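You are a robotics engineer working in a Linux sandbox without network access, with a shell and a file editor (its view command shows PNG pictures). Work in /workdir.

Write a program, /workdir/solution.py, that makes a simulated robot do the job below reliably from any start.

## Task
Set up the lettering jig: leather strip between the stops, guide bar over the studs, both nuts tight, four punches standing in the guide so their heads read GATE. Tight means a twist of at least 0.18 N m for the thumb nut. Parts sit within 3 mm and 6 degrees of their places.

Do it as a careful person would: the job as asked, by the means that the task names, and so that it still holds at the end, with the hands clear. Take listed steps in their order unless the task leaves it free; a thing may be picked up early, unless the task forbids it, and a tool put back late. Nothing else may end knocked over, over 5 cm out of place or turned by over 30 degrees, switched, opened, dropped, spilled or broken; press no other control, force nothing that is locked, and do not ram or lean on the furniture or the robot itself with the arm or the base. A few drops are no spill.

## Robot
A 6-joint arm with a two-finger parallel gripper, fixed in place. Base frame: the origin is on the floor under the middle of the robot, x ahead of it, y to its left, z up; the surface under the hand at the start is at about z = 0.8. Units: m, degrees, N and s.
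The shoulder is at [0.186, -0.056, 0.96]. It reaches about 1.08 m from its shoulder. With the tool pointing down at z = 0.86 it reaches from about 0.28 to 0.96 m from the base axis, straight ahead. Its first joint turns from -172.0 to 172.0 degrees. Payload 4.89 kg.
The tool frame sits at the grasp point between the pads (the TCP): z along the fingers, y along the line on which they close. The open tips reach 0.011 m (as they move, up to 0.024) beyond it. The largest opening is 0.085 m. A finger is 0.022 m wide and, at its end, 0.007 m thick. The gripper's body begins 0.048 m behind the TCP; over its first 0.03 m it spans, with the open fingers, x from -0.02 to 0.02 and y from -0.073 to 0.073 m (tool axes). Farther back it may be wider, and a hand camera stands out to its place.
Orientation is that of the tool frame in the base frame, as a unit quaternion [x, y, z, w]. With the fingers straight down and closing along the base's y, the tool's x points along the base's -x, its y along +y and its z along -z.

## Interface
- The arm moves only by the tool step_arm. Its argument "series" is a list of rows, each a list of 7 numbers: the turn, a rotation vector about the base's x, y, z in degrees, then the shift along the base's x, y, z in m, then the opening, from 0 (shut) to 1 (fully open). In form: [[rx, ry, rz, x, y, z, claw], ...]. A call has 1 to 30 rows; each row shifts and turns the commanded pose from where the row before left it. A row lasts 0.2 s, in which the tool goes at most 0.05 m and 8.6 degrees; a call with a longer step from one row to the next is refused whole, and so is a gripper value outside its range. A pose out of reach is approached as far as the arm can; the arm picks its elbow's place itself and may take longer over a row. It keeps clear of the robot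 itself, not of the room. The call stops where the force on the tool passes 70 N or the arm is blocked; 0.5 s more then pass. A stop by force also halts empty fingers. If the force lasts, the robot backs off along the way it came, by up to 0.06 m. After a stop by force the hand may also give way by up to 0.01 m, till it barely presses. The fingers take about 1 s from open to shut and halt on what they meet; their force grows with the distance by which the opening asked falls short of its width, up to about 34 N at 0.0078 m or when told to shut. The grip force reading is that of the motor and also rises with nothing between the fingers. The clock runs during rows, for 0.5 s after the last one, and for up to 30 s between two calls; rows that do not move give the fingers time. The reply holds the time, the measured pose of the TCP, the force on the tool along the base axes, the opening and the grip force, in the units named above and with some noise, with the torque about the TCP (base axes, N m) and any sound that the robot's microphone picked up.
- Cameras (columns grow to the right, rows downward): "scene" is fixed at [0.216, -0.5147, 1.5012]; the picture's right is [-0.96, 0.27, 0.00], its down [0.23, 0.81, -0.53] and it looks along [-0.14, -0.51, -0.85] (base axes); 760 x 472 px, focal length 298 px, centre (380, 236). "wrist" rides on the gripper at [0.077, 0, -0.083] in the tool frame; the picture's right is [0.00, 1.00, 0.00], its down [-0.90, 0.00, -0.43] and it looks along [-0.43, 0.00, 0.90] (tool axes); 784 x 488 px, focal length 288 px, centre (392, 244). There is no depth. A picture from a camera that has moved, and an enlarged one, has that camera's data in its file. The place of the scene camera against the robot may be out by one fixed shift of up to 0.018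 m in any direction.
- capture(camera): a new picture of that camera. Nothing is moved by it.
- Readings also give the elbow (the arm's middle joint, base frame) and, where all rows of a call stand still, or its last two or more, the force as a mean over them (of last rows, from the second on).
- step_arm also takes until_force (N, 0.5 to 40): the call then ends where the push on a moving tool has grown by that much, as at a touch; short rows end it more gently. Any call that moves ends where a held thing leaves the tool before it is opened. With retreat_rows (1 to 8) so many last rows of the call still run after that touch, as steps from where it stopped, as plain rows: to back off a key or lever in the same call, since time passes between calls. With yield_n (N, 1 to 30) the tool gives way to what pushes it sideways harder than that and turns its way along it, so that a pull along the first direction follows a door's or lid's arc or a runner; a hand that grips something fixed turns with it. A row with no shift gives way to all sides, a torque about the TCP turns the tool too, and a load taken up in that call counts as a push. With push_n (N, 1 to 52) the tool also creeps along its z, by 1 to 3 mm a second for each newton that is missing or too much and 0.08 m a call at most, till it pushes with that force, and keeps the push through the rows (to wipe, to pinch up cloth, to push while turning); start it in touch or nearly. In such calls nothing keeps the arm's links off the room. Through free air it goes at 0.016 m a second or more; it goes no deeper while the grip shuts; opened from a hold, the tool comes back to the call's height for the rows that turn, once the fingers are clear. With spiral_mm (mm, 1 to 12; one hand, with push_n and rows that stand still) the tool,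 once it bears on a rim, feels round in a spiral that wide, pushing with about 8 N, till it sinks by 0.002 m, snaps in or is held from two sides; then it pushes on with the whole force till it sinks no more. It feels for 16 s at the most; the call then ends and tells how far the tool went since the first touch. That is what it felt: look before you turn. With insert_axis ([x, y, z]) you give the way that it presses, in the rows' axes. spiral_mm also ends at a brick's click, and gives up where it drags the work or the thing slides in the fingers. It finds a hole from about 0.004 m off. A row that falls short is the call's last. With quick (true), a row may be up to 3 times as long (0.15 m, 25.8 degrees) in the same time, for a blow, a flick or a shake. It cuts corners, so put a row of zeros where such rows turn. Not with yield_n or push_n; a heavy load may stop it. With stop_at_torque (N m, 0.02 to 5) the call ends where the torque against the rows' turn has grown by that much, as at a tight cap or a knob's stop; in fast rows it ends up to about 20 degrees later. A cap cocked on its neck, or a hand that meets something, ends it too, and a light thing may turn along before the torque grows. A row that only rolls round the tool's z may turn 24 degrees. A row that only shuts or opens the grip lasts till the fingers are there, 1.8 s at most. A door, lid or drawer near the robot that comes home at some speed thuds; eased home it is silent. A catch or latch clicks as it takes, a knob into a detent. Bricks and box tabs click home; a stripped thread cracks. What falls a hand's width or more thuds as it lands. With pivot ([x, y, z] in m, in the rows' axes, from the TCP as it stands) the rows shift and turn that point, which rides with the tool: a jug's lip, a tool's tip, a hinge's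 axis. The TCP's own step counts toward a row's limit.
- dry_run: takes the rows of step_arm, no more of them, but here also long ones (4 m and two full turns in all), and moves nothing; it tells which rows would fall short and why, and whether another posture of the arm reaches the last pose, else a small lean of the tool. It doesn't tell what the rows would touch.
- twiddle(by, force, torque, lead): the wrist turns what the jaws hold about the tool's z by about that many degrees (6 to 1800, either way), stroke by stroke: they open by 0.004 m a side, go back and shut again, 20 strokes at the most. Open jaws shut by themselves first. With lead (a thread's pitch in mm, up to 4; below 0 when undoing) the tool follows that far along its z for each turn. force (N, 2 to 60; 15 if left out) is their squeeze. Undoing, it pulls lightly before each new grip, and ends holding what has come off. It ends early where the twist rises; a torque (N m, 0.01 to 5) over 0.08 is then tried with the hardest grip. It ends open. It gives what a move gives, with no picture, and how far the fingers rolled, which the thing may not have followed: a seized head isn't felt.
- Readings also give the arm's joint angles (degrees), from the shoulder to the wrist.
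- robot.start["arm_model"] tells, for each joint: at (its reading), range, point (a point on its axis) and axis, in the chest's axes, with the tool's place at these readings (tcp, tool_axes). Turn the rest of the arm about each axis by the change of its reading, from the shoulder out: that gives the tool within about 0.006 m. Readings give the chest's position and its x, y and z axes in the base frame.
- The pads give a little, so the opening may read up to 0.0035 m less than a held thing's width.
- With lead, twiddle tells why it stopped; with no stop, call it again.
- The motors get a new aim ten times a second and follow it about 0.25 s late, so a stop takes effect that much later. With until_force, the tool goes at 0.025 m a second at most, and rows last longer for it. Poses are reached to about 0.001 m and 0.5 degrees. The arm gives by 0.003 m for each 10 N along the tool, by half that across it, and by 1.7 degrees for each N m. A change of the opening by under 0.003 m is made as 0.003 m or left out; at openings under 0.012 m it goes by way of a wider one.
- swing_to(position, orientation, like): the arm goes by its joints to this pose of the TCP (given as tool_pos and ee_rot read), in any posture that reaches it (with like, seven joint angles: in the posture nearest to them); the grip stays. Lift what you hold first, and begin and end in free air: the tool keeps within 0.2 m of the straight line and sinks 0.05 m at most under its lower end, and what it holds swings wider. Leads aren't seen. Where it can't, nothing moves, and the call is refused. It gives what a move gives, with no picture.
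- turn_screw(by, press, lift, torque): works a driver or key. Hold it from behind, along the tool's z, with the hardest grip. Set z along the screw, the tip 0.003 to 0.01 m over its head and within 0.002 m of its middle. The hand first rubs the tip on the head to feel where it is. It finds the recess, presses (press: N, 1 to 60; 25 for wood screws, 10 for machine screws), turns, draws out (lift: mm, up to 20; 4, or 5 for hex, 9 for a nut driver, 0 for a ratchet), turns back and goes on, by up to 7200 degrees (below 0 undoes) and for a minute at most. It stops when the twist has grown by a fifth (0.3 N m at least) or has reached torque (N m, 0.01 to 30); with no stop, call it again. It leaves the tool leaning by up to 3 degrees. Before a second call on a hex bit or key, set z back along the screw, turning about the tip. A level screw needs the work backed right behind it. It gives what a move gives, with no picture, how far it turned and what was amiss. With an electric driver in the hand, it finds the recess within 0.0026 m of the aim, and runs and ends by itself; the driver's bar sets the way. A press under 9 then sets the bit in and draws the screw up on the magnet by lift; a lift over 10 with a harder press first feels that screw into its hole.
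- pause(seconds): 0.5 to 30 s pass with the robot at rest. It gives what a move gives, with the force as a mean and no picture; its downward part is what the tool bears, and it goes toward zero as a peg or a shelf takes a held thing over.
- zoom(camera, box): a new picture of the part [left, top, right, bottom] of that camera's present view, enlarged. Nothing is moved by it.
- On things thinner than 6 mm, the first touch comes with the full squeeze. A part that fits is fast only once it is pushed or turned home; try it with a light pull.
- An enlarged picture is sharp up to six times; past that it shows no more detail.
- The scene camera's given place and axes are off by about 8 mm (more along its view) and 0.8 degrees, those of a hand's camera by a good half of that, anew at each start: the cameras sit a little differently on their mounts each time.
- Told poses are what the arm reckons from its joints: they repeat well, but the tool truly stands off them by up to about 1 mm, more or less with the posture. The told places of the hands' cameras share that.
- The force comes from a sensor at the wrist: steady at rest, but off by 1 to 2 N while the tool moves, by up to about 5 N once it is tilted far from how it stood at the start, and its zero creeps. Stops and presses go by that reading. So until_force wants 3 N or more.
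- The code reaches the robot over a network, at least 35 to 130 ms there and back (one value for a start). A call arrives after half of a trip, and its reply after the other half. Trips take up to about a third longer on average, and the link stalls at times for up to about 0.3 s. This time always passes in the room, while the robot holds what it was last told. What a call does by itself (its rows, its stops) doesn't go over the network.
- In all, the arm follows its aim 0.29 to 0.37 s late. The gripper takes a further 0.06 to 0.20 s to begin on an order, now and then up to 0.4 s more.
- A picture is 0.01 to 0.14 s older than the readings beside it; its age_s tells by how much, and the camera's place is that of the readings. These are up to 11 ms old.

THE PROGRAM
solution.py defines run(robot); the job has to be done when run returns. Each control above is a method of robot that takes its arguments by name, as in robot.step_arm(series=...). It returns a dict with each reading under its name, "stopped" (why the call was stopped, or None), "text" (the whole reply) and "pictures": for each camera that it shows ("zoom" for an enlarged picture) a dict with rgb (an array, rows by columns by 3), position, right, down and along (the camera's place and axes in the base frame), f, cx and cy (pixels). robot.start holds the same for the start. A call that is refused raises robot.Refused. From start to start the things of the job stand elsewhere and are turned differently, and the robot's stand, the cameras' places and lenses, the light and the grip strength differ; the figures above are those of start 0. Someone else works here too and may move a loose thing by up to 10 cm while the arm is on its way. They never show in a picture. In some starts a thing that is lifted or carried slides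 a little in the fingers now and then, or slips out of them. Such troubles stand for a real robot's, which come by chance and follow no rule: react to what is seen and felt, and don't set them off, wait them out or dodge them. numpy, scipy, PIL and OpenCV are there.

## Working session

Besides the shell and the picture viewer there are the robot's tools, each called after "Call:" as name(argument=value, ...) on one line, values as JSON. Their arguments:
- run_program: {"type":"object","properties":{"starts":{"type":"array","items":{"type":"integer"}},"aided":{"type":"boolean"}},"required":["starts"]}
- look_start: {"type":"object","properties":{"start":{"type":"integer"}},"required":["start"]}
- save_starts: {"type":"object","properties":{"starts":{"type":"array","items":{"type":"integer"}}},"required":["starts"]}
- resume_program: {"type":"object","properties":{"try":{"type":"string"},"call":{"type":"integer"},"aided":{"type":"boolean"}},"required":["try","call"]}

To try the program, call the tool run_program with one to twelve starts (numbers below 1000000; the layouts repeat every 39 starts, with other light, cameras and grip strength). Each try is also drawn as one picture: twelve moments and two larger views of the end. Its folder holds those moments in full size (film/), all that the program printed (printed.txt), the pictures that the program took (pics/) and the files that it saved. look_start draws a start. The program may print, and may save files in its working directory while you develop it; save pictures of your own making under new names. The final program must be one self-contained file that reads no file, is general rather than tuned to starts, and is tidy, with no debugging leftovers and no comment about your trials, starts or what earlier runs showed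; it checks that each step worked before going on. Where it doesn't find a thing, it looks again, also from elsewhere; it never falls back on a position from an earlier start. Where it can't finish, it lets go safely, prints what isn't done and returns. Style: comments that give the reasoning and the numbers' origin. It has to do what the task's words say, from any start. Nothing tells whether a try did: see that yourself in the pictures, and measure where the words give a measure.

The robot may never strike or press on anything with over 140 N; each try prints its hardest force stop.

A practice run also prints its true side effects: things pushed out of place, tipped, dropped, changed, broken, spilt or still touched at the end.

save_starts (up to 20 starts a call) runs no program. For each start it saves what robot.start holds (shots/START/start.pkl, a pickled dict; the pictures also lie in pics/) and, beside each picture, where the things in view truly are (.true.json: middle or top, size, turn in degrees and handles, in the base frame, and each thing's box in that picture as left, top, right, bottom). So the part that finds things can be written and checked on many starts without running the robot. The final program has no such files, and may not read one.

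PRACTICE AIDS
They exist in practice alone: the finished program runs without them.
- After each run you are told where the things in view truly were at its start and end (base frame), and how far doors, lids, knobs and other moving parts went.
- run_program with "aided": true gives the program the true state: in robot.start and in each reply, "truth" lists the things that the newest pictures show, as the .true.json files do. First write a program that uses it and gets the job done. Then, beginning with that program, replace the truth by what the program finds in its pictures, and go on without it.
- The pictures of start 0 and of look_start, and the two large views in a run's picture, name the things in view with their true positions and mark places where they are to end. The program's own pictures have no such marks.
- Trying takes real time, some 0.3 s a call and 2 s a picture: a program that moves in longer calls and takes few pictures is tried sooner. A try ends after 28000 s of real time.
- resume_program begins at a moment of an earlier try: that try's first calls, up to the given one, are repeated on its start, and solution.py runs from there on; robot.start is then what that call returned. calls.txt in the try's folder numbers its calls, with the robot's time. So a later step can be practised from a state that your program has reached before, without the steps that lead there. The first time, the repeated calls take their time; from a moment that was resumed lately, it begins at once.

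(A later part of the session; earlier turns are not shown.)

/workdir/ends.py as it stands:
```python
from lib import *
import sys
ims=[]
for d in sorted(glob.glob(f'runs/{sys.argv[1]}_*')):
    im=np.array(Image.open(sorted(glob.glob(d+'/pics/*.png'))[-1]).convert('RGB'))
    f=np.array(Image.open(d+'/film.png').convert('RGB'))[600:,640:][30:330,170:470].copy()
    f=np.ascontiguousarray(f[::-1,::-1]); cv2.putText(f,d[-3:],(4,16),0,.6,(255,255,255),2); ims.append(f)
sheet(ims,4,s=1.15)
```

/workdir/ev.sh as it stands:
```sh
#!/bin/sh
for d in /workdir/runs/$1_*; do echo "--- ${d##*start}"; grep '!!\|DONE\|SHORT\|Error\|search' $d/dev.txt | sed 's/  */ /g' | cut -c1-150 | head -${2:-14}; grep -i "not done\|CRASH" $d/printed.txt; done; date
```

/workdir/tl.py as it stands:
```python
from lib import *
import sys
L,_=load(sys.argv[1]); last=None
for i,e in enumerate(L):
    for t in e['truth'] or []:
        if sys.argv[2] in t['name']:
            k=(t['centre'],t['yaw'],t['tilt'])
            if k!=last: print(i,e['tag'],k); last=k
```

View /workdir/v/a.png

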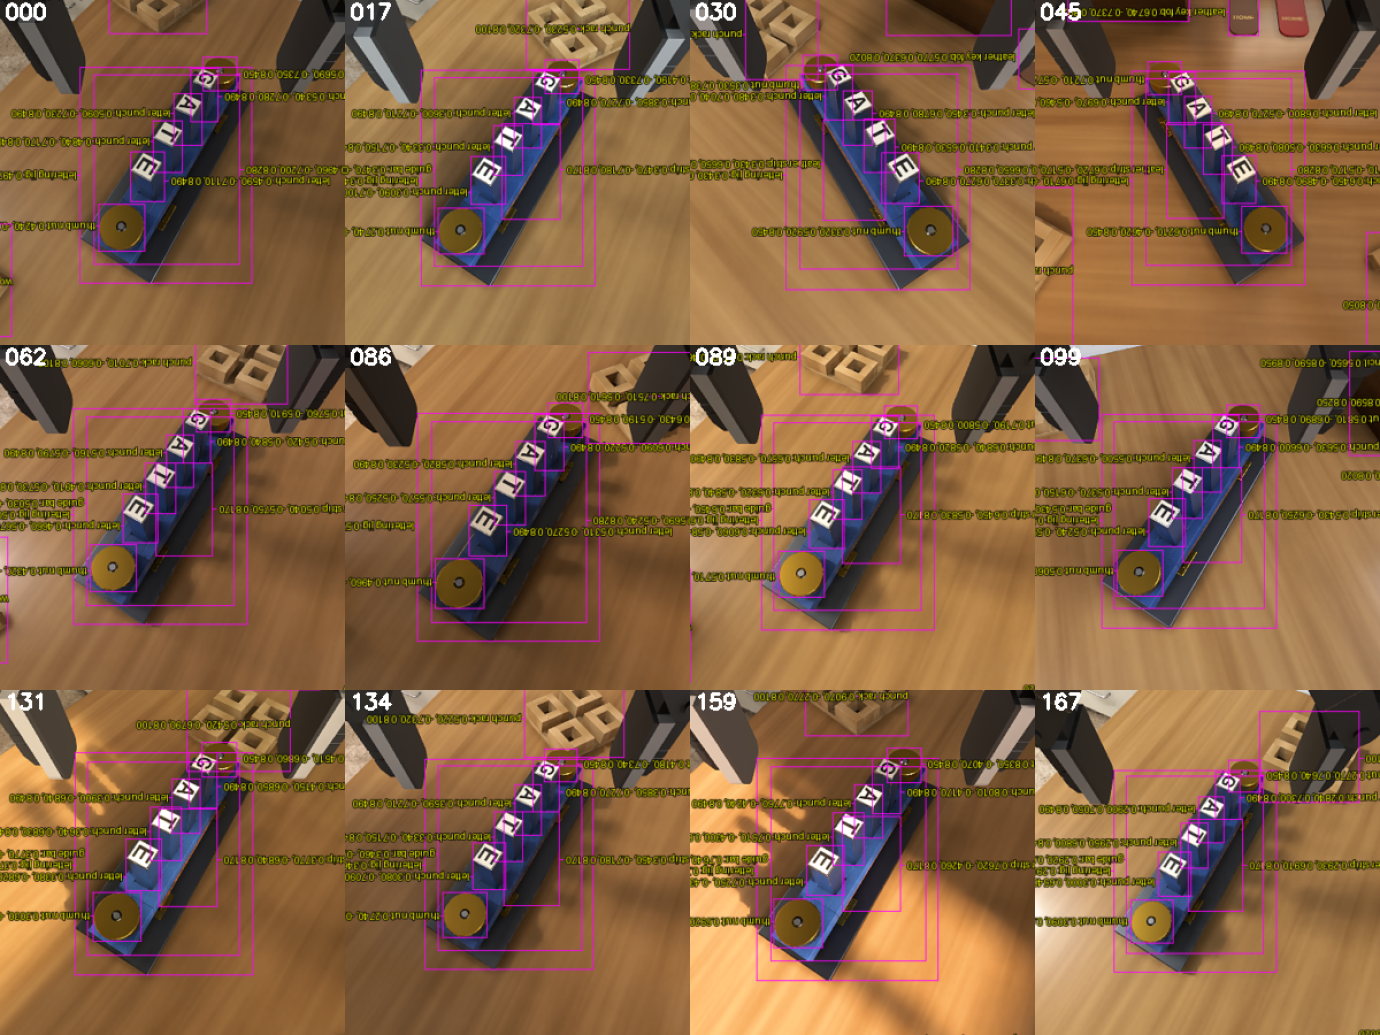

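Call:
run_program(starts=[1152,1127,1103,1021,1009,1076,1047,1121,1001,1064,1108,1111], aided=true)

```text
start 1152: the program ran to its end; ended at 1042 s after 447 calls; force stops 0; side effects: none; picture: runs/049_start1152/film.png
truly, at the start (base frame, m): lettering jig middle [0.396, -0.657, 0.826], turned 170.0 degrees; leather strip middle [0.243, -0.644, 0.812], turned -125.0 degrees; guide bar middle [0.412, -0.544, 0.809], turned 14.0 degrees; letter punch middle [0.547, -0.721, 0.835], turned 158.0 degrees; letter punch middle [0.564, -0.676, 0.835], turned 158.0 degrees; letter punch middle [0.591, -0.739, 0.835], turned 158.0 degrees; letter punch middle [0.609, -0.694, 0.835], turned 158.0 degrees; thumb nut middle [0.292, -0.753, 0.808], turned -3.0 degrees; thumb nut middle [0.229, -0.735, 0.808], turned -11.0 degrees
truly, at the end (base frame, m): lettering jig middle [0.396, -0.657, 0.826], turned 170.0 degrees; leather strip middle [0.395, -0.658, 0.817], turned -10.0 degrees; guide bar middle [0.396, -0.658, 0.828], turned -10.0 degrees; letter punch middle [0.435, -0.665, 0.849], turned 170.0 degrees; letter punch middle [0.409, -0.66, 0.849], turned 170.0 degrees; letter punch middle [0.383, -0.656, 0.849], turned 170.0 degrees; letter punch middle [0.358, -0.651, 0.849], turned 170.0 degrees; thumb nut middle [0.469, -0.67, 0.845], turned -41.0 degrees; thumb nut middle [0.323, -0.644, 0.845], turned -43.0 degrees; wooden rest middle [0.247, -0.626, 0.805], turned -121.0 degrees; pencil middle [0.41, -0.898, 0.895], turned -10.0 degrees; punch rack middle [0.578, -0.708, 0.81], turned 158.0 degrees; pencil middle [0.454, -0.906, 0.895], turned -10.0 degrees; leather key fob middle [0.316, -0.882, 0.802], turned 170.0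 degrees; pencil middle [0.499, -0.914, 0.895], turned -10.0 degrees; pencil stand middle [0.454, -0.906, 0.825], turned 170.0 degrees
truly, parts that move: laminator power switch slides from 0 (shut) to 14 (open) mm: 0 at the start, 0 to 0 on the way, 0 at the end
trouble: a part slipped out of the fingers

start 1127: the program ran to its end; ended at 980 s after 417 calls; force stops 0; side effects: none; picture: runs/049_start1127/film.png
truly, at the start (base frame, m): lettering jig middle [0.621, -0.52, 0.826], turned -165.0 degrees; leather strip middle [0.436, -0.505, 0.812], turned -83.0 degrees; guide bar middle [0.575, -0.348, 0.809], turned -165.0 degrees; letter punch middle [0.757, -0.465, 0.835], turned 170.0 degrees; letter punch middle [0.765, -0.417, 0.835], turned 170.0 degrees; letter punch middle [0.804, -0.473, 0.835], turned 170.0 degrees; letter punch middle [0.812, -0.425, 0.835], turned 170.0 degrees; thumb nut middle [0.496, -0.622, 0.808], turned -99.0 degrees; thumb nut middle [0.375, -0.543, 0.808], turned -4.0 degrees; wooden rest middle [0.436, -0.505, 0.805], turned -83.0 degrees; badge blank middle [0.343, -0.692, 0.803], turned -169.0 degrees; badge blank middle [0.411, -0.679, 0.803], turned -169.0 degrees; badge blank middle [0.274, -0.705, 0.803], turned -169.0 degrees; booklet middle [0.16, -0.748, 0.802], turned -169.0 degrees
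truly, at the end (base frame, m): lettering jig middle [0.621, -0.52, 0.826], turned -165.0 degrees; leather strip middle [0.622, -0.52, 0.817], turned 15.0 degrees; guide bar middle [0.622, -0.521, 0.828], turned -165.0 degrees; letter punch middle [0.66, -0.511, 0.849], turned -166.0 degrees; letter punch middle [0.635, -0.518, 0.849], turned -165.0 degrees; letter punch middle [0.609, -0.524, 0.849], turned -165.0 degrees; letter punch middle [0.585, -0.53, 0.849], turned -165.0 degrees; thumb nut middle [0.693, -0.501, 0.845], turned -125.0 degrees; thumb nut middle [0.55, -0.539, 0.845], turned -27.0 degrees; pencil middle [0.72, -0.721, 0.895], turned 11.0 degrees; wooden rest middle [0.436, -0.505, 0.805], turned -83.0 degrees; punch rack middle [0.784, -0.445, 0.81], turned 170.0 degrees; pencil middle [0.764, -0.713, 0.895], turned 11.0 degrees; leather key fob middle [0.627, -0.739, 0.802], turned -169.0 degrees; leather key fob middle [0.568, -0.751, 0.802], turned -169.0 degrees; pencil stand middle [0.764, -0.713, 0.825], turned -169.0 degrees

start 1103: the program ran to its end; ended at 985 s after 419 calls; force stops 0; side effects: none; picture: runs/049_start1103/film.png
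truly, at the start (base frame, m): lettering jig middle [0.293, 0.692, 0.826], turned -77.0 degrees; leather strip middle [0.22, 0.471, 0.812], turned -6.0 degrees; guide bar middle [0.166, 0.709, 0.809], turned -104.0 degrees; letter punch middle [0.328, 0.843, 0.835], turned -80.0 degrees; letter punch middle [0.28, 0.835, 0.835], turned -80.0 degrees; letter punch middle [0.319, 0.89, 0.835], turned -80.0 degrees; letter punch middle [0.272, 0.882, 0.835], turned -80.0 degrees; thumb nut middle [0.237, 0.568, 0.808], turned 177.0 degrees; thumb nut middle [0.431, 0.615, 0.808], turned 99.0 degrees; wooden rest middle [0.22, 0.471, 0.805], turned -6.0 degrees
truly, at the end (base frame, m): lettering jig middle [0.293, 0.692, 0.826], turned -78.0 degrees; leather strip middle [0.293, 0.691, 0.817], turned 102.0 degrees; guide bar middle [0.293, 0.692, 0.828], turned -78.0 degrees; letter punch middle [0.285, 0.73, 0.849], turned -78.0 degrees; letter punch middle [0.291, 0.705, 0.849], turned -78.0 degrees; letter punch middle [0.296, 0.679, 0.849], turned -78.0 degrees; letter punch middle [0.302, 0.654, 0.849], turned -78.0 degrees; thumb nut middle [0.309, 0.62, 0.845], turned 109.0 degrees; thumb nut middle [0.277, 0.764, 0.845], turned 92.0 degrees; punch rack middle [0.3, 0.863, 0.81], turned -80.0 degrees; pencil middle [0.511, 0.797, 0.895], turned 103.0 degrees; pencil middle [0.501, 0.841, 0.895], turned 103.0 degrees; wooden rest middle [0.22, 0.471, 0.805], turned -6.0 degrees; leather key fob middle [0.531, 0.704, 0.802], turned -77.0 degrees; pencil middle [0.491, 0.884, 0.895], turned 103.0 degrees; pencil stand middle [0.501, 0.841, 0.825], turned -77.0 degrees
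truly, parts that move: laminator power switch slides from 0 (shut) to 14 (open) mm: 0 at the start, 0 to 0 on the way, 0 at the end

start 1021: the program ran to its end; ended at 935 s after 416 calls; force stops 0; side effects: none; picture: runs/049_start1021/film.png
truly, at the start (base frame, m): lettering jig middle [0.543, -0.625, 0.826], turned -60.0 degrees; leather strip middle [0.329, -0.478, 0.812], turned -97.0 degrees; guide bar middle [0.505, -0.459, 0.809], turned 158.0 degrees; letter punch middle [0.704, -0.564, 0.835], turned 164.0 degrees; letter punch middle [0.717, -0.518, 0.835], turned 164.0 degrees; letter punch middle [0.75, -0.577, 0.835], turned 164.0 degrees; letter punch middle [0.763, -0.531, 0.835], turned 164.0 degrees; thumb nut middle [0.435, -0.516, 0.808], turned 12.0 degrees; thumb nut middle [0.308, -0.63, 0.808], turned -175.0 degrees; wooden rest middle [0.329, -0.478, 0.805], turned -97.0 degrees; badge blank middle [0.251, -0.695, 0.803], turned 169.0 degrees; badge blank middle [0.183, -0.681, 0.803], turned 169.0 degrees; badge blank middle [0.114, -0.668, 0.803], turned 169.0 degrees; leather key fob middle [0.31, -0.808, 0.802], turned 169.0 degrees; leather key fob middle [0.369, -0.82, 0.802], turned 169.0 degrees; booklet middle [-0.008, -0.664, 0.802], turned 169.0 degrees
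truly, at the end (base frame, m): lettering jig middle [0.543, -0.625, 0.826], turned -60.0 degrees; leather strip middle [0.543, -0.624, 0.817], turned -60.0 degrees; guide bar middle [0.543, -0.626, 0.828], turned 120.0 degrees; letter punch middle [0.563, -0.66, 0.849], turned 120.0 degrees; letter punch middle [0.55, -0.638, 0.849], turned 120.0 degrees; letter punch middle [0.536, -0.615, 0.849], turned 120.0 degrees; letter punch middle [0.524, -0.592, 0.849], turned 120.0 degrees; thumb nut middle [0.581, -0.689, 0.845], turned -47.0 degrees; thumb nut middle [0.506, -0.562, 0.845], turned 145.0 degrees; punch rack middle [0.734, -0.547, 0.81], turned 164.0 degrees; pencil middle [0.521, -0.85, 0.895], turned -11.0 degrees; pencil middle [0.565, -0.859, 0.895], turned -11.0 degrees; pencil middle [0.609, -0.868, 0.895], turned -11.0 degrees; pencil stand middle [0.565, -0.859, 0.825], turned 169.0 degrees; leather key fob middle [0.428, -0.832, 0.802], turned 169.0 degrees; wooden rest middle [0.329, -0.478, 0.805], turned -97.0 degrees

start 1009: the program ran to its end; ended at 1073 s after 480 calls; force stops 0; side effects: none; picture: runs/049_start1009/film.png
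truly, at the start (base frame, m): lettering jig middle [0.526, 0.443, 0.826], turned -101.0 degrees; leather strip middle [0.382, 0.386, 0.812], turned -12.0 degrees; guide bar middle [0.468, 0.565, 0.809], turned -94.0 degrees; letter punch middle [0.621, 0.562, 0.835], turned -100.0 degrees; letter punch middle [0.573, 0.57, 0.835], turned -100.0 degrees; letter punch middle [0.629, 0.609, 0.835], turned -100.0 degrees; letter punch middle [0.582, 0.617, 0.835], turned -100.0 degrees; thumb nut middle [0.587, 0.305, 0.808], turned -125.0 degrees; thumb nut middle [0.432, 0.232, 0.808], turned 61.0 degrees; badge blank middle [0.614, 0.183, 0.803], turned -101.0 degrees; badge blank middle [0.601, 0.114, 0.803], turned -101.0 degrees; badge blank middle [0.588, 0.045, 0.803], turned -101.0 degrees; leather key fob middle [0.727, 0.242, 0.802], turned -101.0 degrees; leather key fob middle [0.738, 0.301, 0.802], turned -101.0 degrees; leather key fob middle [0.749, 0.36, 0.802], turned -101.0 degrees; pencil middle [0.767, 0.454, 0.895], turned 79.0 degrees
truly, at the end (base frame, m): lettering jig middle [0.525, 0.443, 0.826], turned -101.0 degrees; leather strip middle [0.525, 0.443, 0.817], turned 79.0 degrees; guide bar middle [0.526, 0.443, 0.828], turned -101.0 degrees; letter punch middle [0.534, 0.482, 0.849], turned -101.0 degrees; letter punch middle [0.528, 0.456, 0.849], turned -101.0 degrees; letter punch middle [0.523, 0.43, 0.849], turned -101.0 degrees; letter punch middle [0.518, 0.405, 0.849], turned -101.0 degrees; thumb nut middle [0.511, 0.371, 0.845], turned -150.0 degrees; thumb nut middle [0.539, 0.516, 0.845], turned 17.0 degrees; wooden rest middle [0.382, 0.386, 0.805], turned -12.0 degrees; punch rack middle [0.601, 0.589, 0.81], turned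 -100.0 degrees; pencil middle [0.767, 0.454, 0.895], turned 79.0 degrees; pencil middle [0.776, 0.498, 0.895], turned 79.0 degrees; leather key fob middle [0.749, 0.36, 0.802], turned -101.0 degrees; pencil middle [0.784, 0.542, 0.895], turned 79.0 degrees; pencil stand middle [0.776, 0.498, 0.825], turned -101.0 degrees
truly, parts that move: laminator power switch slides from 0 (shut) to 14 (open) mm: 0 at the start, 0 to 0 on the way, 0 at the end
trouble: a part slipped out of the fingers

start 1076: the program ran to its end; ended at 1040 s after 476 calls; force stops 0; side effects: none; picture: runs/049_start1076/film.png
truly, at the start (base frame, m): lettering jig middle [0.665, -0.315, 0.826], turned -166.0 degrees; leather strip middle [0.446, -0.277, 0.812], turned -36.0 degrees; guide bar middle [0.68, -0.211, 0.809], turned 2.0 degrees; letter punch middle [0.864, -0.339, 0.835], turned -145.0 degrees; letter punch middle [0.837, -0.3, 0.835], turned -145.0 degrees; letter punch middle [0.903, -0.311, 0.835], turned -145.0 degrees; letter punch middle [0.876, -0.272, 0.835], turned -145.0 degrees; thumb nut middle [0.639, -0.401, 0.808], turned 32.0 degrees; thumb nut middle [0.582, -0.421, 0.808], turned 135.0 degrees
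truly, at the end (base frame, m): lettering jig middle [0.666, -0.315, 0.826], turned -166.0 degrees; leather strip middle [0.666, -0.316, 0.817], turned 13.0 degrees; guide bar middle [0.666, -0.315, 0.828], turned 13.0 degrees; letter punch middle [0.704, -0.307, 0.849], turned -167.0 degrees; letter punch middle [0.678, -0.312, 0.849], turned -167.0 degrees; letter punch middle [0.653, -0.318, 0.849], turned -167.0 degrees; letter punch middle [0.628, -0.324, 0.849], turned -167.0 degrees; thumb nut middle [0.738, -0.298, 0.845], turned -20.0 degrees; thumb nut middle [0.594, -0.333, 0.845], turned 100.0 degrees; pencil middle [0.774, -0.531, 0.895], turned 14.0 degrees; punch rack middle [0.87, -0.305, 0.81], turned -145.0 degrees; pencil middle [0.818, -0.52, 0.895], turned 14.0 degrees; wooden rest middle [0.431, -0.289, 0.805], turned -50.0 degrees; leather key fob middle [0.682, -0.553, 0.802], turned -166.0 degrees; pencil middle [0.862, -0.51, 0.895], turned 14.0 degrees; pencil stand middle [0.818, -0.52, 0.825], turned -166.0 degrees
truly, parts that move: laminator power switch slides from 0 (shut) to 14 (open) mm: 0 at the start, 0 to 0 on the way, 0 at the end
trouble: a part slipped out of the fingers
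trouble: the fingers met something on the way down
trouble: the fingers met something on the way down

start 1047: the program ran to its end; ended at 1024 s after 458 calls; force stops 0; side effects: none; picture: runs/049_start1047/film.png
truly, at the start (base frame, m): lettering jig middle [0.569, -0.524, 0.826], turned -176.0 degrees; leather strip middle [0.416, -0.419, 0.812], turned -111.0 degrees; guide bar middle [0.63, -0.4, 0.809], turned -152.0 degrees; letter punch middle [0.718, -0.569, 0.835], turned 149.0 degrees; letter punch middle [0.743, -0.528, 0.835], turned 149.0 degrees; letter punch middle [0.759, -0.594, 0.835], turned 149.0 degrees; letter punch middle [0.784, -0.553, 0.835], turned 149.0 degrees; thumb nut middle [0.563, -0.666, 0.808], turned 23.0 degrees; thumb nut middle [0.443, -0.669, 0.808], turned 174.0 degrees; wooden rest middle [0.416, -0.419, 0.805], turned -111.0 degrees; badge blank middle [0.339, -0.674, 0.803], turned -176.0 degrees; badge blank middle [0.269, -0.679, 0.803], turned -176.0 degrees; badge blank middle [0.199, -0.684, 0.803], turned -176.0 degrees; leather key fob middle [0.425, -0.769, 0.802], turned -176.0 degrees; leather key fob middle [0.485, -0.765, 0.802], turned -176.0 degrees; pencil middle [0.64, -0.754, 0.895], turned 4.0 degrees
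truly, at the end (base frame, m): lettering jig middle [0.569, -0.522, 0.826], turned -176.0 degrees; leather strip middle [0.569, -0.523, 0.817], turned 4.0 degrees; guide bar middle [0.57, -0.523, 0.828], turned -176.0 degrees; letter punch middle [0.609, -0.52, 0.849], turned -176.0 degrees; letter punch middle [0.583, -0.522, 0.849], turned -176.0 degrees; letter punch middle [0.557, -0.523, 0.849], turned -176.0 degrees; letter punch middle [0.531, -0.525, 0.849], turned -176.0 degrees; thumb nut middle [0.643, -0.517, 0.845], turned -36.0 degrees; thumb nut middle [0.495, -0.528, 0.845], turned 162.0 degrees; wooden rest middle [0.416, -0.419, 0.805], turned -111.0 degrees; punch rack middle [0.751, -0.561, 0.81], turned 149.0 degrees; pencil middle [0.64, -0.754, 0.895], turned 4.0 degrees; pencil middle [0.685, -0.751, 0.895], turned 4.0 degrees; leather key fob middle [0.545, -0.761, 0.802], turned -176.0 degrees; pencil middle [0.73, -0.748, 0.895], turned 4.0 degrees; pencil stand middle [0.685, -0.751, 0.825], turned -176.0 degrees
truly, parts that move: laminator power switch slides from 0 (shut) to 14 (open) mm: 0 at the start, 0 to 0 on the way, 0 at the end
trouble: a part slipped out of the fingers

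start 1121: the program ran to its end; ended at 1050 s after 457 calls; force stops 0; side effects: none; picture: runs/049_start1121/film.png
truly, at the start (base frame, m): lettering jig middle [0.385, -0.705, 0.826], turned 165.0 degrees; leather strip middle [0.2, -0.596, 0.812], turned -139.0 degrees; guide bar middle [0.417, -0.562, 0.809], turned 152.0 degrees; letter punch middle [0.57, -0.726, 0.835], turned 158.0 degrees; letter punch middle [0.588, -0.682, 0.835], turned 158.0 degrees; letter punch middle [0.614, -0.744, 0.835], turned 158.0 degrees; letter punch middle [0.633, -0.7, 0.835], turned 158.0 degrees; thumb nut middle [0.281, -0.798, 0.808], turned 6.0 degrees; thumb nut middle [0.186, -0.801, 0.808], turned 20.0 degrees
truly, at the end (base frame, m): lettering jig middle [0.386, -0.705, 0.826], turned 165.0 degrees; leather strip middle [0.385, -0.706, 0.817], turned -15.0 degrees; guide bar middle [0.385, -0.705, 0.828], turned 165.0 degrees; letter punch middle [0.423, -0.715, 0.849], turned 164.0 degrees; letter punch middle [0.398, -0.708, 0.849], turned 165.0 degrees; letter punch middle [0.373, -0.701, 0.849], turned 165.0 degrees; letter punch middle [0.347, -0.694, 0.849], turned 165.0 degrees; thumb nut middle [0.457, -0.724, 0.845], turned -37.0 degrees; thumb nut middle [0.314, -0.686, 0.845], turned -11.0 degrees; pencil middle [0.378, -0.946, 0.895], turned -15.0 degrees; wooden rest middle [0.2, -0.596, 0.805], turned -139.0 degrees; pencil middle [0.422, -0.958, 0.895], turned -15.0 degrees; leather key fob middle [0.287, -0.922, 0.802], turned 165.0 degrees; punch rack middle [0.601, -0.713, 0.81], turned 158.0 degrees; pencil stand middle [0.422, -0.958, 0.825], turned 165.0 degrees; pencil middle [0.465, -0.969, 0.895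], turned -15.0 degrees
trouble: the fingers closed to 0 mm

start 1001: the program ran to its end; ended at 1042 s after 450 calls; force stops 0; side effects: none; picture: runs/049_start1001/film.png
truly, at the start (base frame, m): lettering jig middle [0.622, -0.494, 0.826], turned -177.0 degrees; leather strip middle [0.47, -0.378, 0.812], turned -87.0 degrees; guide bar middle [0.641, -0.354, 0.809], turned -157.0 degrees; letter punch middle [0.796, -0.403, 0.835], turned -179.0 degrees; letter punch middle [0.796, -0.355, 0.835], turned -179.0 degrees; letter punch middle [0.844, -0.402, 0.835], turned -179.0 degrees; letter punch middle [0.844, -0.354, 0.835], turned -179.0 degrees; thumb nut middle [0.481, -0.61, 0.808], turned -29.0 degrees; thumb nut middle [0.372, -0.416, 0.808], turned -18.0 degrees; wooden rest middle [0.47, -0.378, 0.805], turned -87.0 degrees; punch rack middle [0.82, -0.379, 0.81], turned -179.0 degrees
truly, at the end (base frame, m): lettering jig middle [0.622, -0.494, 0.826], turned -177.0 degrees; leather strip middle [0.621, -0.494, 0.817], turned 3.0 degrees; guide bar middle [0.623, -0.494, 0.828], turned -178.0 degrees; letter punch middle [0.661, -0.493, 0.849], turned -177.0 degrees; letter punch middle [0.635, -0.494, 0.849], turned -177.0 degrees; letter punch middle [0.61, -0.495, 0.849], turned -178.0 degrees; letter punch middle [0.584, -0.496, 0.849], turned -178.0 degrees; thumb nut middle [0.548, -0.497, 0.845], turned -22.0 degrees; thumb nut middle [0.696, -0.49, 0.845], turned -71.0 degrees; wooden rest middle [0.47, -0.378, 0.805], turned -87.0 degrees; pencil middle [0.689, -0.726, 0.895], turned 3.0 degrees; pencil middle [0.733, -0.724, 0.895], turned 3.0 degrees; leather key fob middle [0.594, -0.731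, 0.802], turned -177.0 degrees; pencil middle [0.778, -0.722, 0.895], turned 3.0 degrees; pencil stand middle [0.734, -0.724, 0.825], turned -177.0 degrees; punch rack middle [0.82, -0.379, 0.81], turned -179.0 degrees

start 1064: the program ran to its end; ended at 1008 s after 450 calls; force stops 0; side effects: none; picture: runs/049_start1064/film.png
truly, at the start (base frame, m): lettering jig middle [0.293, 0.692, 0.826], turned -77.0 degrees; leather strip middle [0.22, 0.471, 0.812], turned -6.0 degrees; guide bar middle [0.166, 0.709, 0.809], turned -104.0 degrees; letter punch middle [0.328, 0.843, 0.835], turned -80.0 degrees; letter punch middle [0.28, 0.835, 0.835], turned -80.0 degrees; letter punch middle [0.319, 0.89, 0.835], turned -80.0 degrees; letter punch middle [0.272, 0.882, 0.835], turned -80.0 degrees; thumb nut middle [0.237, 0.568, 0.808], turned 177.0 degrees; thumb nut middle [0.431, 0.615, 0.808], turned 99.0 degrees; badge blank middle [0.477, 0.487, 0.803], turned -77.0 degrees; badge blank middle [0.492, 0.419, 0.803], turned -77.0 degrees; badge blank middle [0.507, 0.35, 0.803], turned -77.0 degrees; wooden rest middle [0.22, 0.471, 0.805], turned -6.0 degrees; leather key fob middle [0.557, 0.587, 0.802], turned -77.0 degrees; leather key fob middle [0.544, 0.645, 0.802], turned -77.0 degrees; leather key fob middle [0.531, 0.704, 0.802], turned -77.0 degrees
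truly, at the end (base frame, m): lettering jig middle [0.293, 0.692, 0.826], turned -78.0 degrees; leather strip middle [0.293, 0.691, 0.817], turned 103.0 degrees; guide bar middle [0.292, 0.692, 0.828], turned -78.0 degrees; letter punch middle [0.284, 0.73, 0.849], turned -78.0 degrees; letter punch middle [0.289, 0.705, 0.849], turned -78.0 degrees; letter punch middle [0.295, 0.68, 0.849], turned -78.0 degrees; letter punch middle [0.301, 0.654, 0.849], turned -77.0 degrees; thumb nut middle [0.309, 0.62, 0.845], turned 117.0 degrees; thumb nut middle [0.277, 0.764, 0.845], turned 97.0 degrees; punch rack middle [0.3, 0.862, 0.81], turned -80.0 degrees; pencil middle [0.511, 0.797, 0.895], turned 103.0 degrees; pencil middle [0.501, 0.841, 0.895], turned 103.0 degrees; wooden rest middle [0.22, 0.471, 0.805], turned -6.0 degrees; leather key fob middle [0.531, 0.704, 0.802], turned -77.0 degrees; pencil middle [0.491, 0.884, 0.895], turned 103.0 degrees; pencil stand middle [0.501, 0.841, 0.825], turned -77.0 degrees
trouble: a part slipped out of the fingers

start 1108: the program ran to its end; ended at 989 s after 427 calls; force stops 0; side effects: none; picture: runs/049_start1108/film.png
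truly, at the start (base frame, m): lettering jig middle [0.342, 0.665, 0.826], turned -98.0 degrees; leather strip middle [0.247, 0.432, 0.812], turned -26.0 degrees; guide bar middle [0.191, 0.68, 0.809], turned 125.0 degrees; letter punch middle [0.382, 0.839, 0.835], turned -73.0 degrees; letter punch middle [0.336, 0.825, 0.835], turned -73.0 degrees; letter punch middle [0.368, 0.885, 0.835], turned -73.0 degrees; letter punch middle [0.322, 0.871, 0.835], turned -73.0 degrees; thumb nut middle [0.431, 0.496, 0.808], turned 102.0 degrees; thumb nut middle [0.398, 0.399, 0.808], turned 145.0 degrees
truly, at the end (base frame, m): lettering jig middle [0.341, 0.665, 0.826], turned -98.0 degrees; leather strip middle [0.341, 0.665, 0.817], turned 82.0 degrees; guide bar middle [0.342, 0.666, 0.828], turned 82.0 degrees; letter punch middle [0.348, 0.705, 0.849], turned -98.0 degrees; letter punch middle [0.343, 0.679, 0.849], turned -98.0 degrees; letter punch middle [0.34, 0.653, 0.849], turned -98.0 degrees; letter punch middle [0.336, 0.628, 0.849], turned -98.0 degrees; thumb nut middle [0.331, 0.592, 0.845], turned 85.0 degrees; thumb nut middle [0.352, 0.738, 0.845], turned 119.0 degrees; punch rack middle [0.352, 0.855, 0.81], turned -73.0 degrees; pencil middle [0.563, 0.731, 0.895], turned 99.0 degrees; pencil middle [0.556, 0.775, 0.895], turned 99.0 degrees; wooden rest middle [0.247, 0.432, 0.805], turned -26.0 degrees; pencil middle [0.549, 0.82, 0.895], turned 99.0 degrees; pencil stand middle [0.556, 0.775, 0.825], turned -81.0 degrees; leather key fob middle [0.577, 0.637, 0.802], turned -81.0 degrees

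start 1111: the program ran to its end; ended at 957 s after 427 calls; force stops 0; side effects: none; picture: runs/049_start1111/film.png
truly, at the start (base frame, m): lettering jig middle [0.385, -0.693, 0.826], turned 168.0 degrees; leather strip middle [0.229, -0.68, 0.812], turned -69.0 degrees; guide bar middle [0.393, -0.551, 0.809], turned 135.0 degrees; letter punch middle [0.549, -0.62, 0.835], turned 151.0 degrees; letter punch middle [0.572, -0.578, 0.835], turned 151.0 degrees; letter punch middle [0.591, -0.644, 0.835], turned 151.0 degrees; letter punch middle [0.614, -0.602, 0.835], turned 151.0 degrees; thumb nut middle [0.34, -0.774, 0.808], turned 25.0 degrees; thumb nut middle [0.125, -0.702, 0.808], turned -13.0 degrees; badge blank middle [-0.014, -0.748, 0.803], turned 168.0 degrees; badge blank middle [0.054, -0.762, 0.803], turned 168.0 degrees; booklet middle [-0.136, -0.743, 0.802], turned 168.0 degrees; badge blank middle [0.123, -0.776, 0.803], turned 168.0 degrees; wooden rest middle [0.229, -0.68, 0.805], turned -69.0 degrees; booklet middle [-0.258, -0.717, 0.802], turned 168.0 degrees; leather key fob middle [0.181, -0.89, 0.802], turned 168.0 degrees
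truly, at the end (base frame, m): lettering jig middle [0.385, -0.693, 0.826], turned 168.0 degrees; leather strip middle [0.386, -0.693, 0.817], turned -13.0 degrees; guide bar middle [0.385, -0.693, 0.828], turned 168.0 degrees; letter punch middle [0.423, -0.702, 0.849], turned 168.0 degrees; letter punch middle [0.398, -0.696, 0.849], turned 168.0 degrees; letter punch middle [0.372, -0.691, 0.849], turned 168.0 degrees; letter punch middle [0.347, -0.685, 0.849], turned 168.0 degrees; thumb nut middle [0.458, -0.708, 0.845], turned -20.0 degrees; thumb nut middle [0.313, -0.677, 0.845], turned -44.0 degrees; wooden rest middle [0.229, -0.68, 0.805], turned -69.0 degrees; pencil middle [0.391, -0.934, 0.895], turned -12.0 degrees; pencil middle [0.435, -0.944, 0.895], turned -12.0 degrees; punch rack middle [0.581, -0.611, 0.81], turned 151.0 degrees; leather key fob middle [0.298, -0.915, 0.802], turned 168.0 degrees; leather key fob middle [0.239, -0.903, 0.802], turned 168.0 degrees; pencil middle [0.479, -0.953, 0.895], turned -12.0 degrees
```

```bash
cd /workdir && ./ev.sh 049; python3 tl.py 049_start1076 "wooden rest" | head -20; python3 ends.py 049
```

```text
--- 1001
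1041.9 == DONE
--- 1009
 65.8 !! a part slipped out of the fingers ['lay_strip', 'insert', 'feel', 'follow', 'step'] [525.4 442.7 846.9 y-100.6 t179.8]
 67.5 search strip
1073.4 == DONE
--- 1021
 934.8 == DONE
--- 1047
 341.2 !! a part slipped out of the fingers ['start_nut', 'fetch', 'take', 'ferry', 'fly', 'follow', 'step'] [562.9 -664.9 860.5 y120.7 t179.8]
 342.7 search second nut
1023.4 == DONE
--- 1064
 105.8 !! a part slipped out of the fingers ['lay_bar', 'fetch', 'take', 'ferry', 'fly', 'follow', 'step'] [166.0 708.6 859.2 y-104.3 t179.8]
 107.3 search bar
1007.8 == DONE
--- 1076
 57.0 !! a part slipped out of the fingers ['lay_strip', 'insert', 'ferry', 'fly', 'follow', 'step'] [514.3 -289.4 882.0 y159.7 t179.7]
 58.5 search strip
 104.6 !! the fingers met something on the way down ['lay_strip', 'fetch', 'take', 'reach_down'] [487.5 -278.0 826.1 y156.1 t179.9]
 126.7 !! the fingers met something on the way down ['lay_strip', 'fetch', 'take', 'reach_down'] [467.2 -268.2 825.9 y156.0 t179.7]
1039.5 == DONE
--- 1103
 985.3 == DONE
--- 1108
 989.1 == DONE
--- 1111
 957.0 == DONE
--- 1121
 107.8 !! the fingers closed to 0 mm ['lay_bar', 'fetch', 'take'] [417.0 -561.0 828.4 y152.5 t179.6]
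 131.6 search bar
1049.7 == DONE
--- 1127
 980.4 == DONE
--- 1152
 114.3 !! a part slipped out of the fingers ['lay_bar', 'insert', 'ferry', 'fly', 'follow', 'step'] [403.3 -604.9 900.5 y-178.7 t179.6]
 115.9 search bar
1041.6 == DONE
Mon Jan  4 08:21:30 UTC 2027
0 find_bar ([0.431, -0.288, 0.805], -50.0, 0)
32 look_round ([0.431, -0.289, 0.805], -50.0, 0)
```

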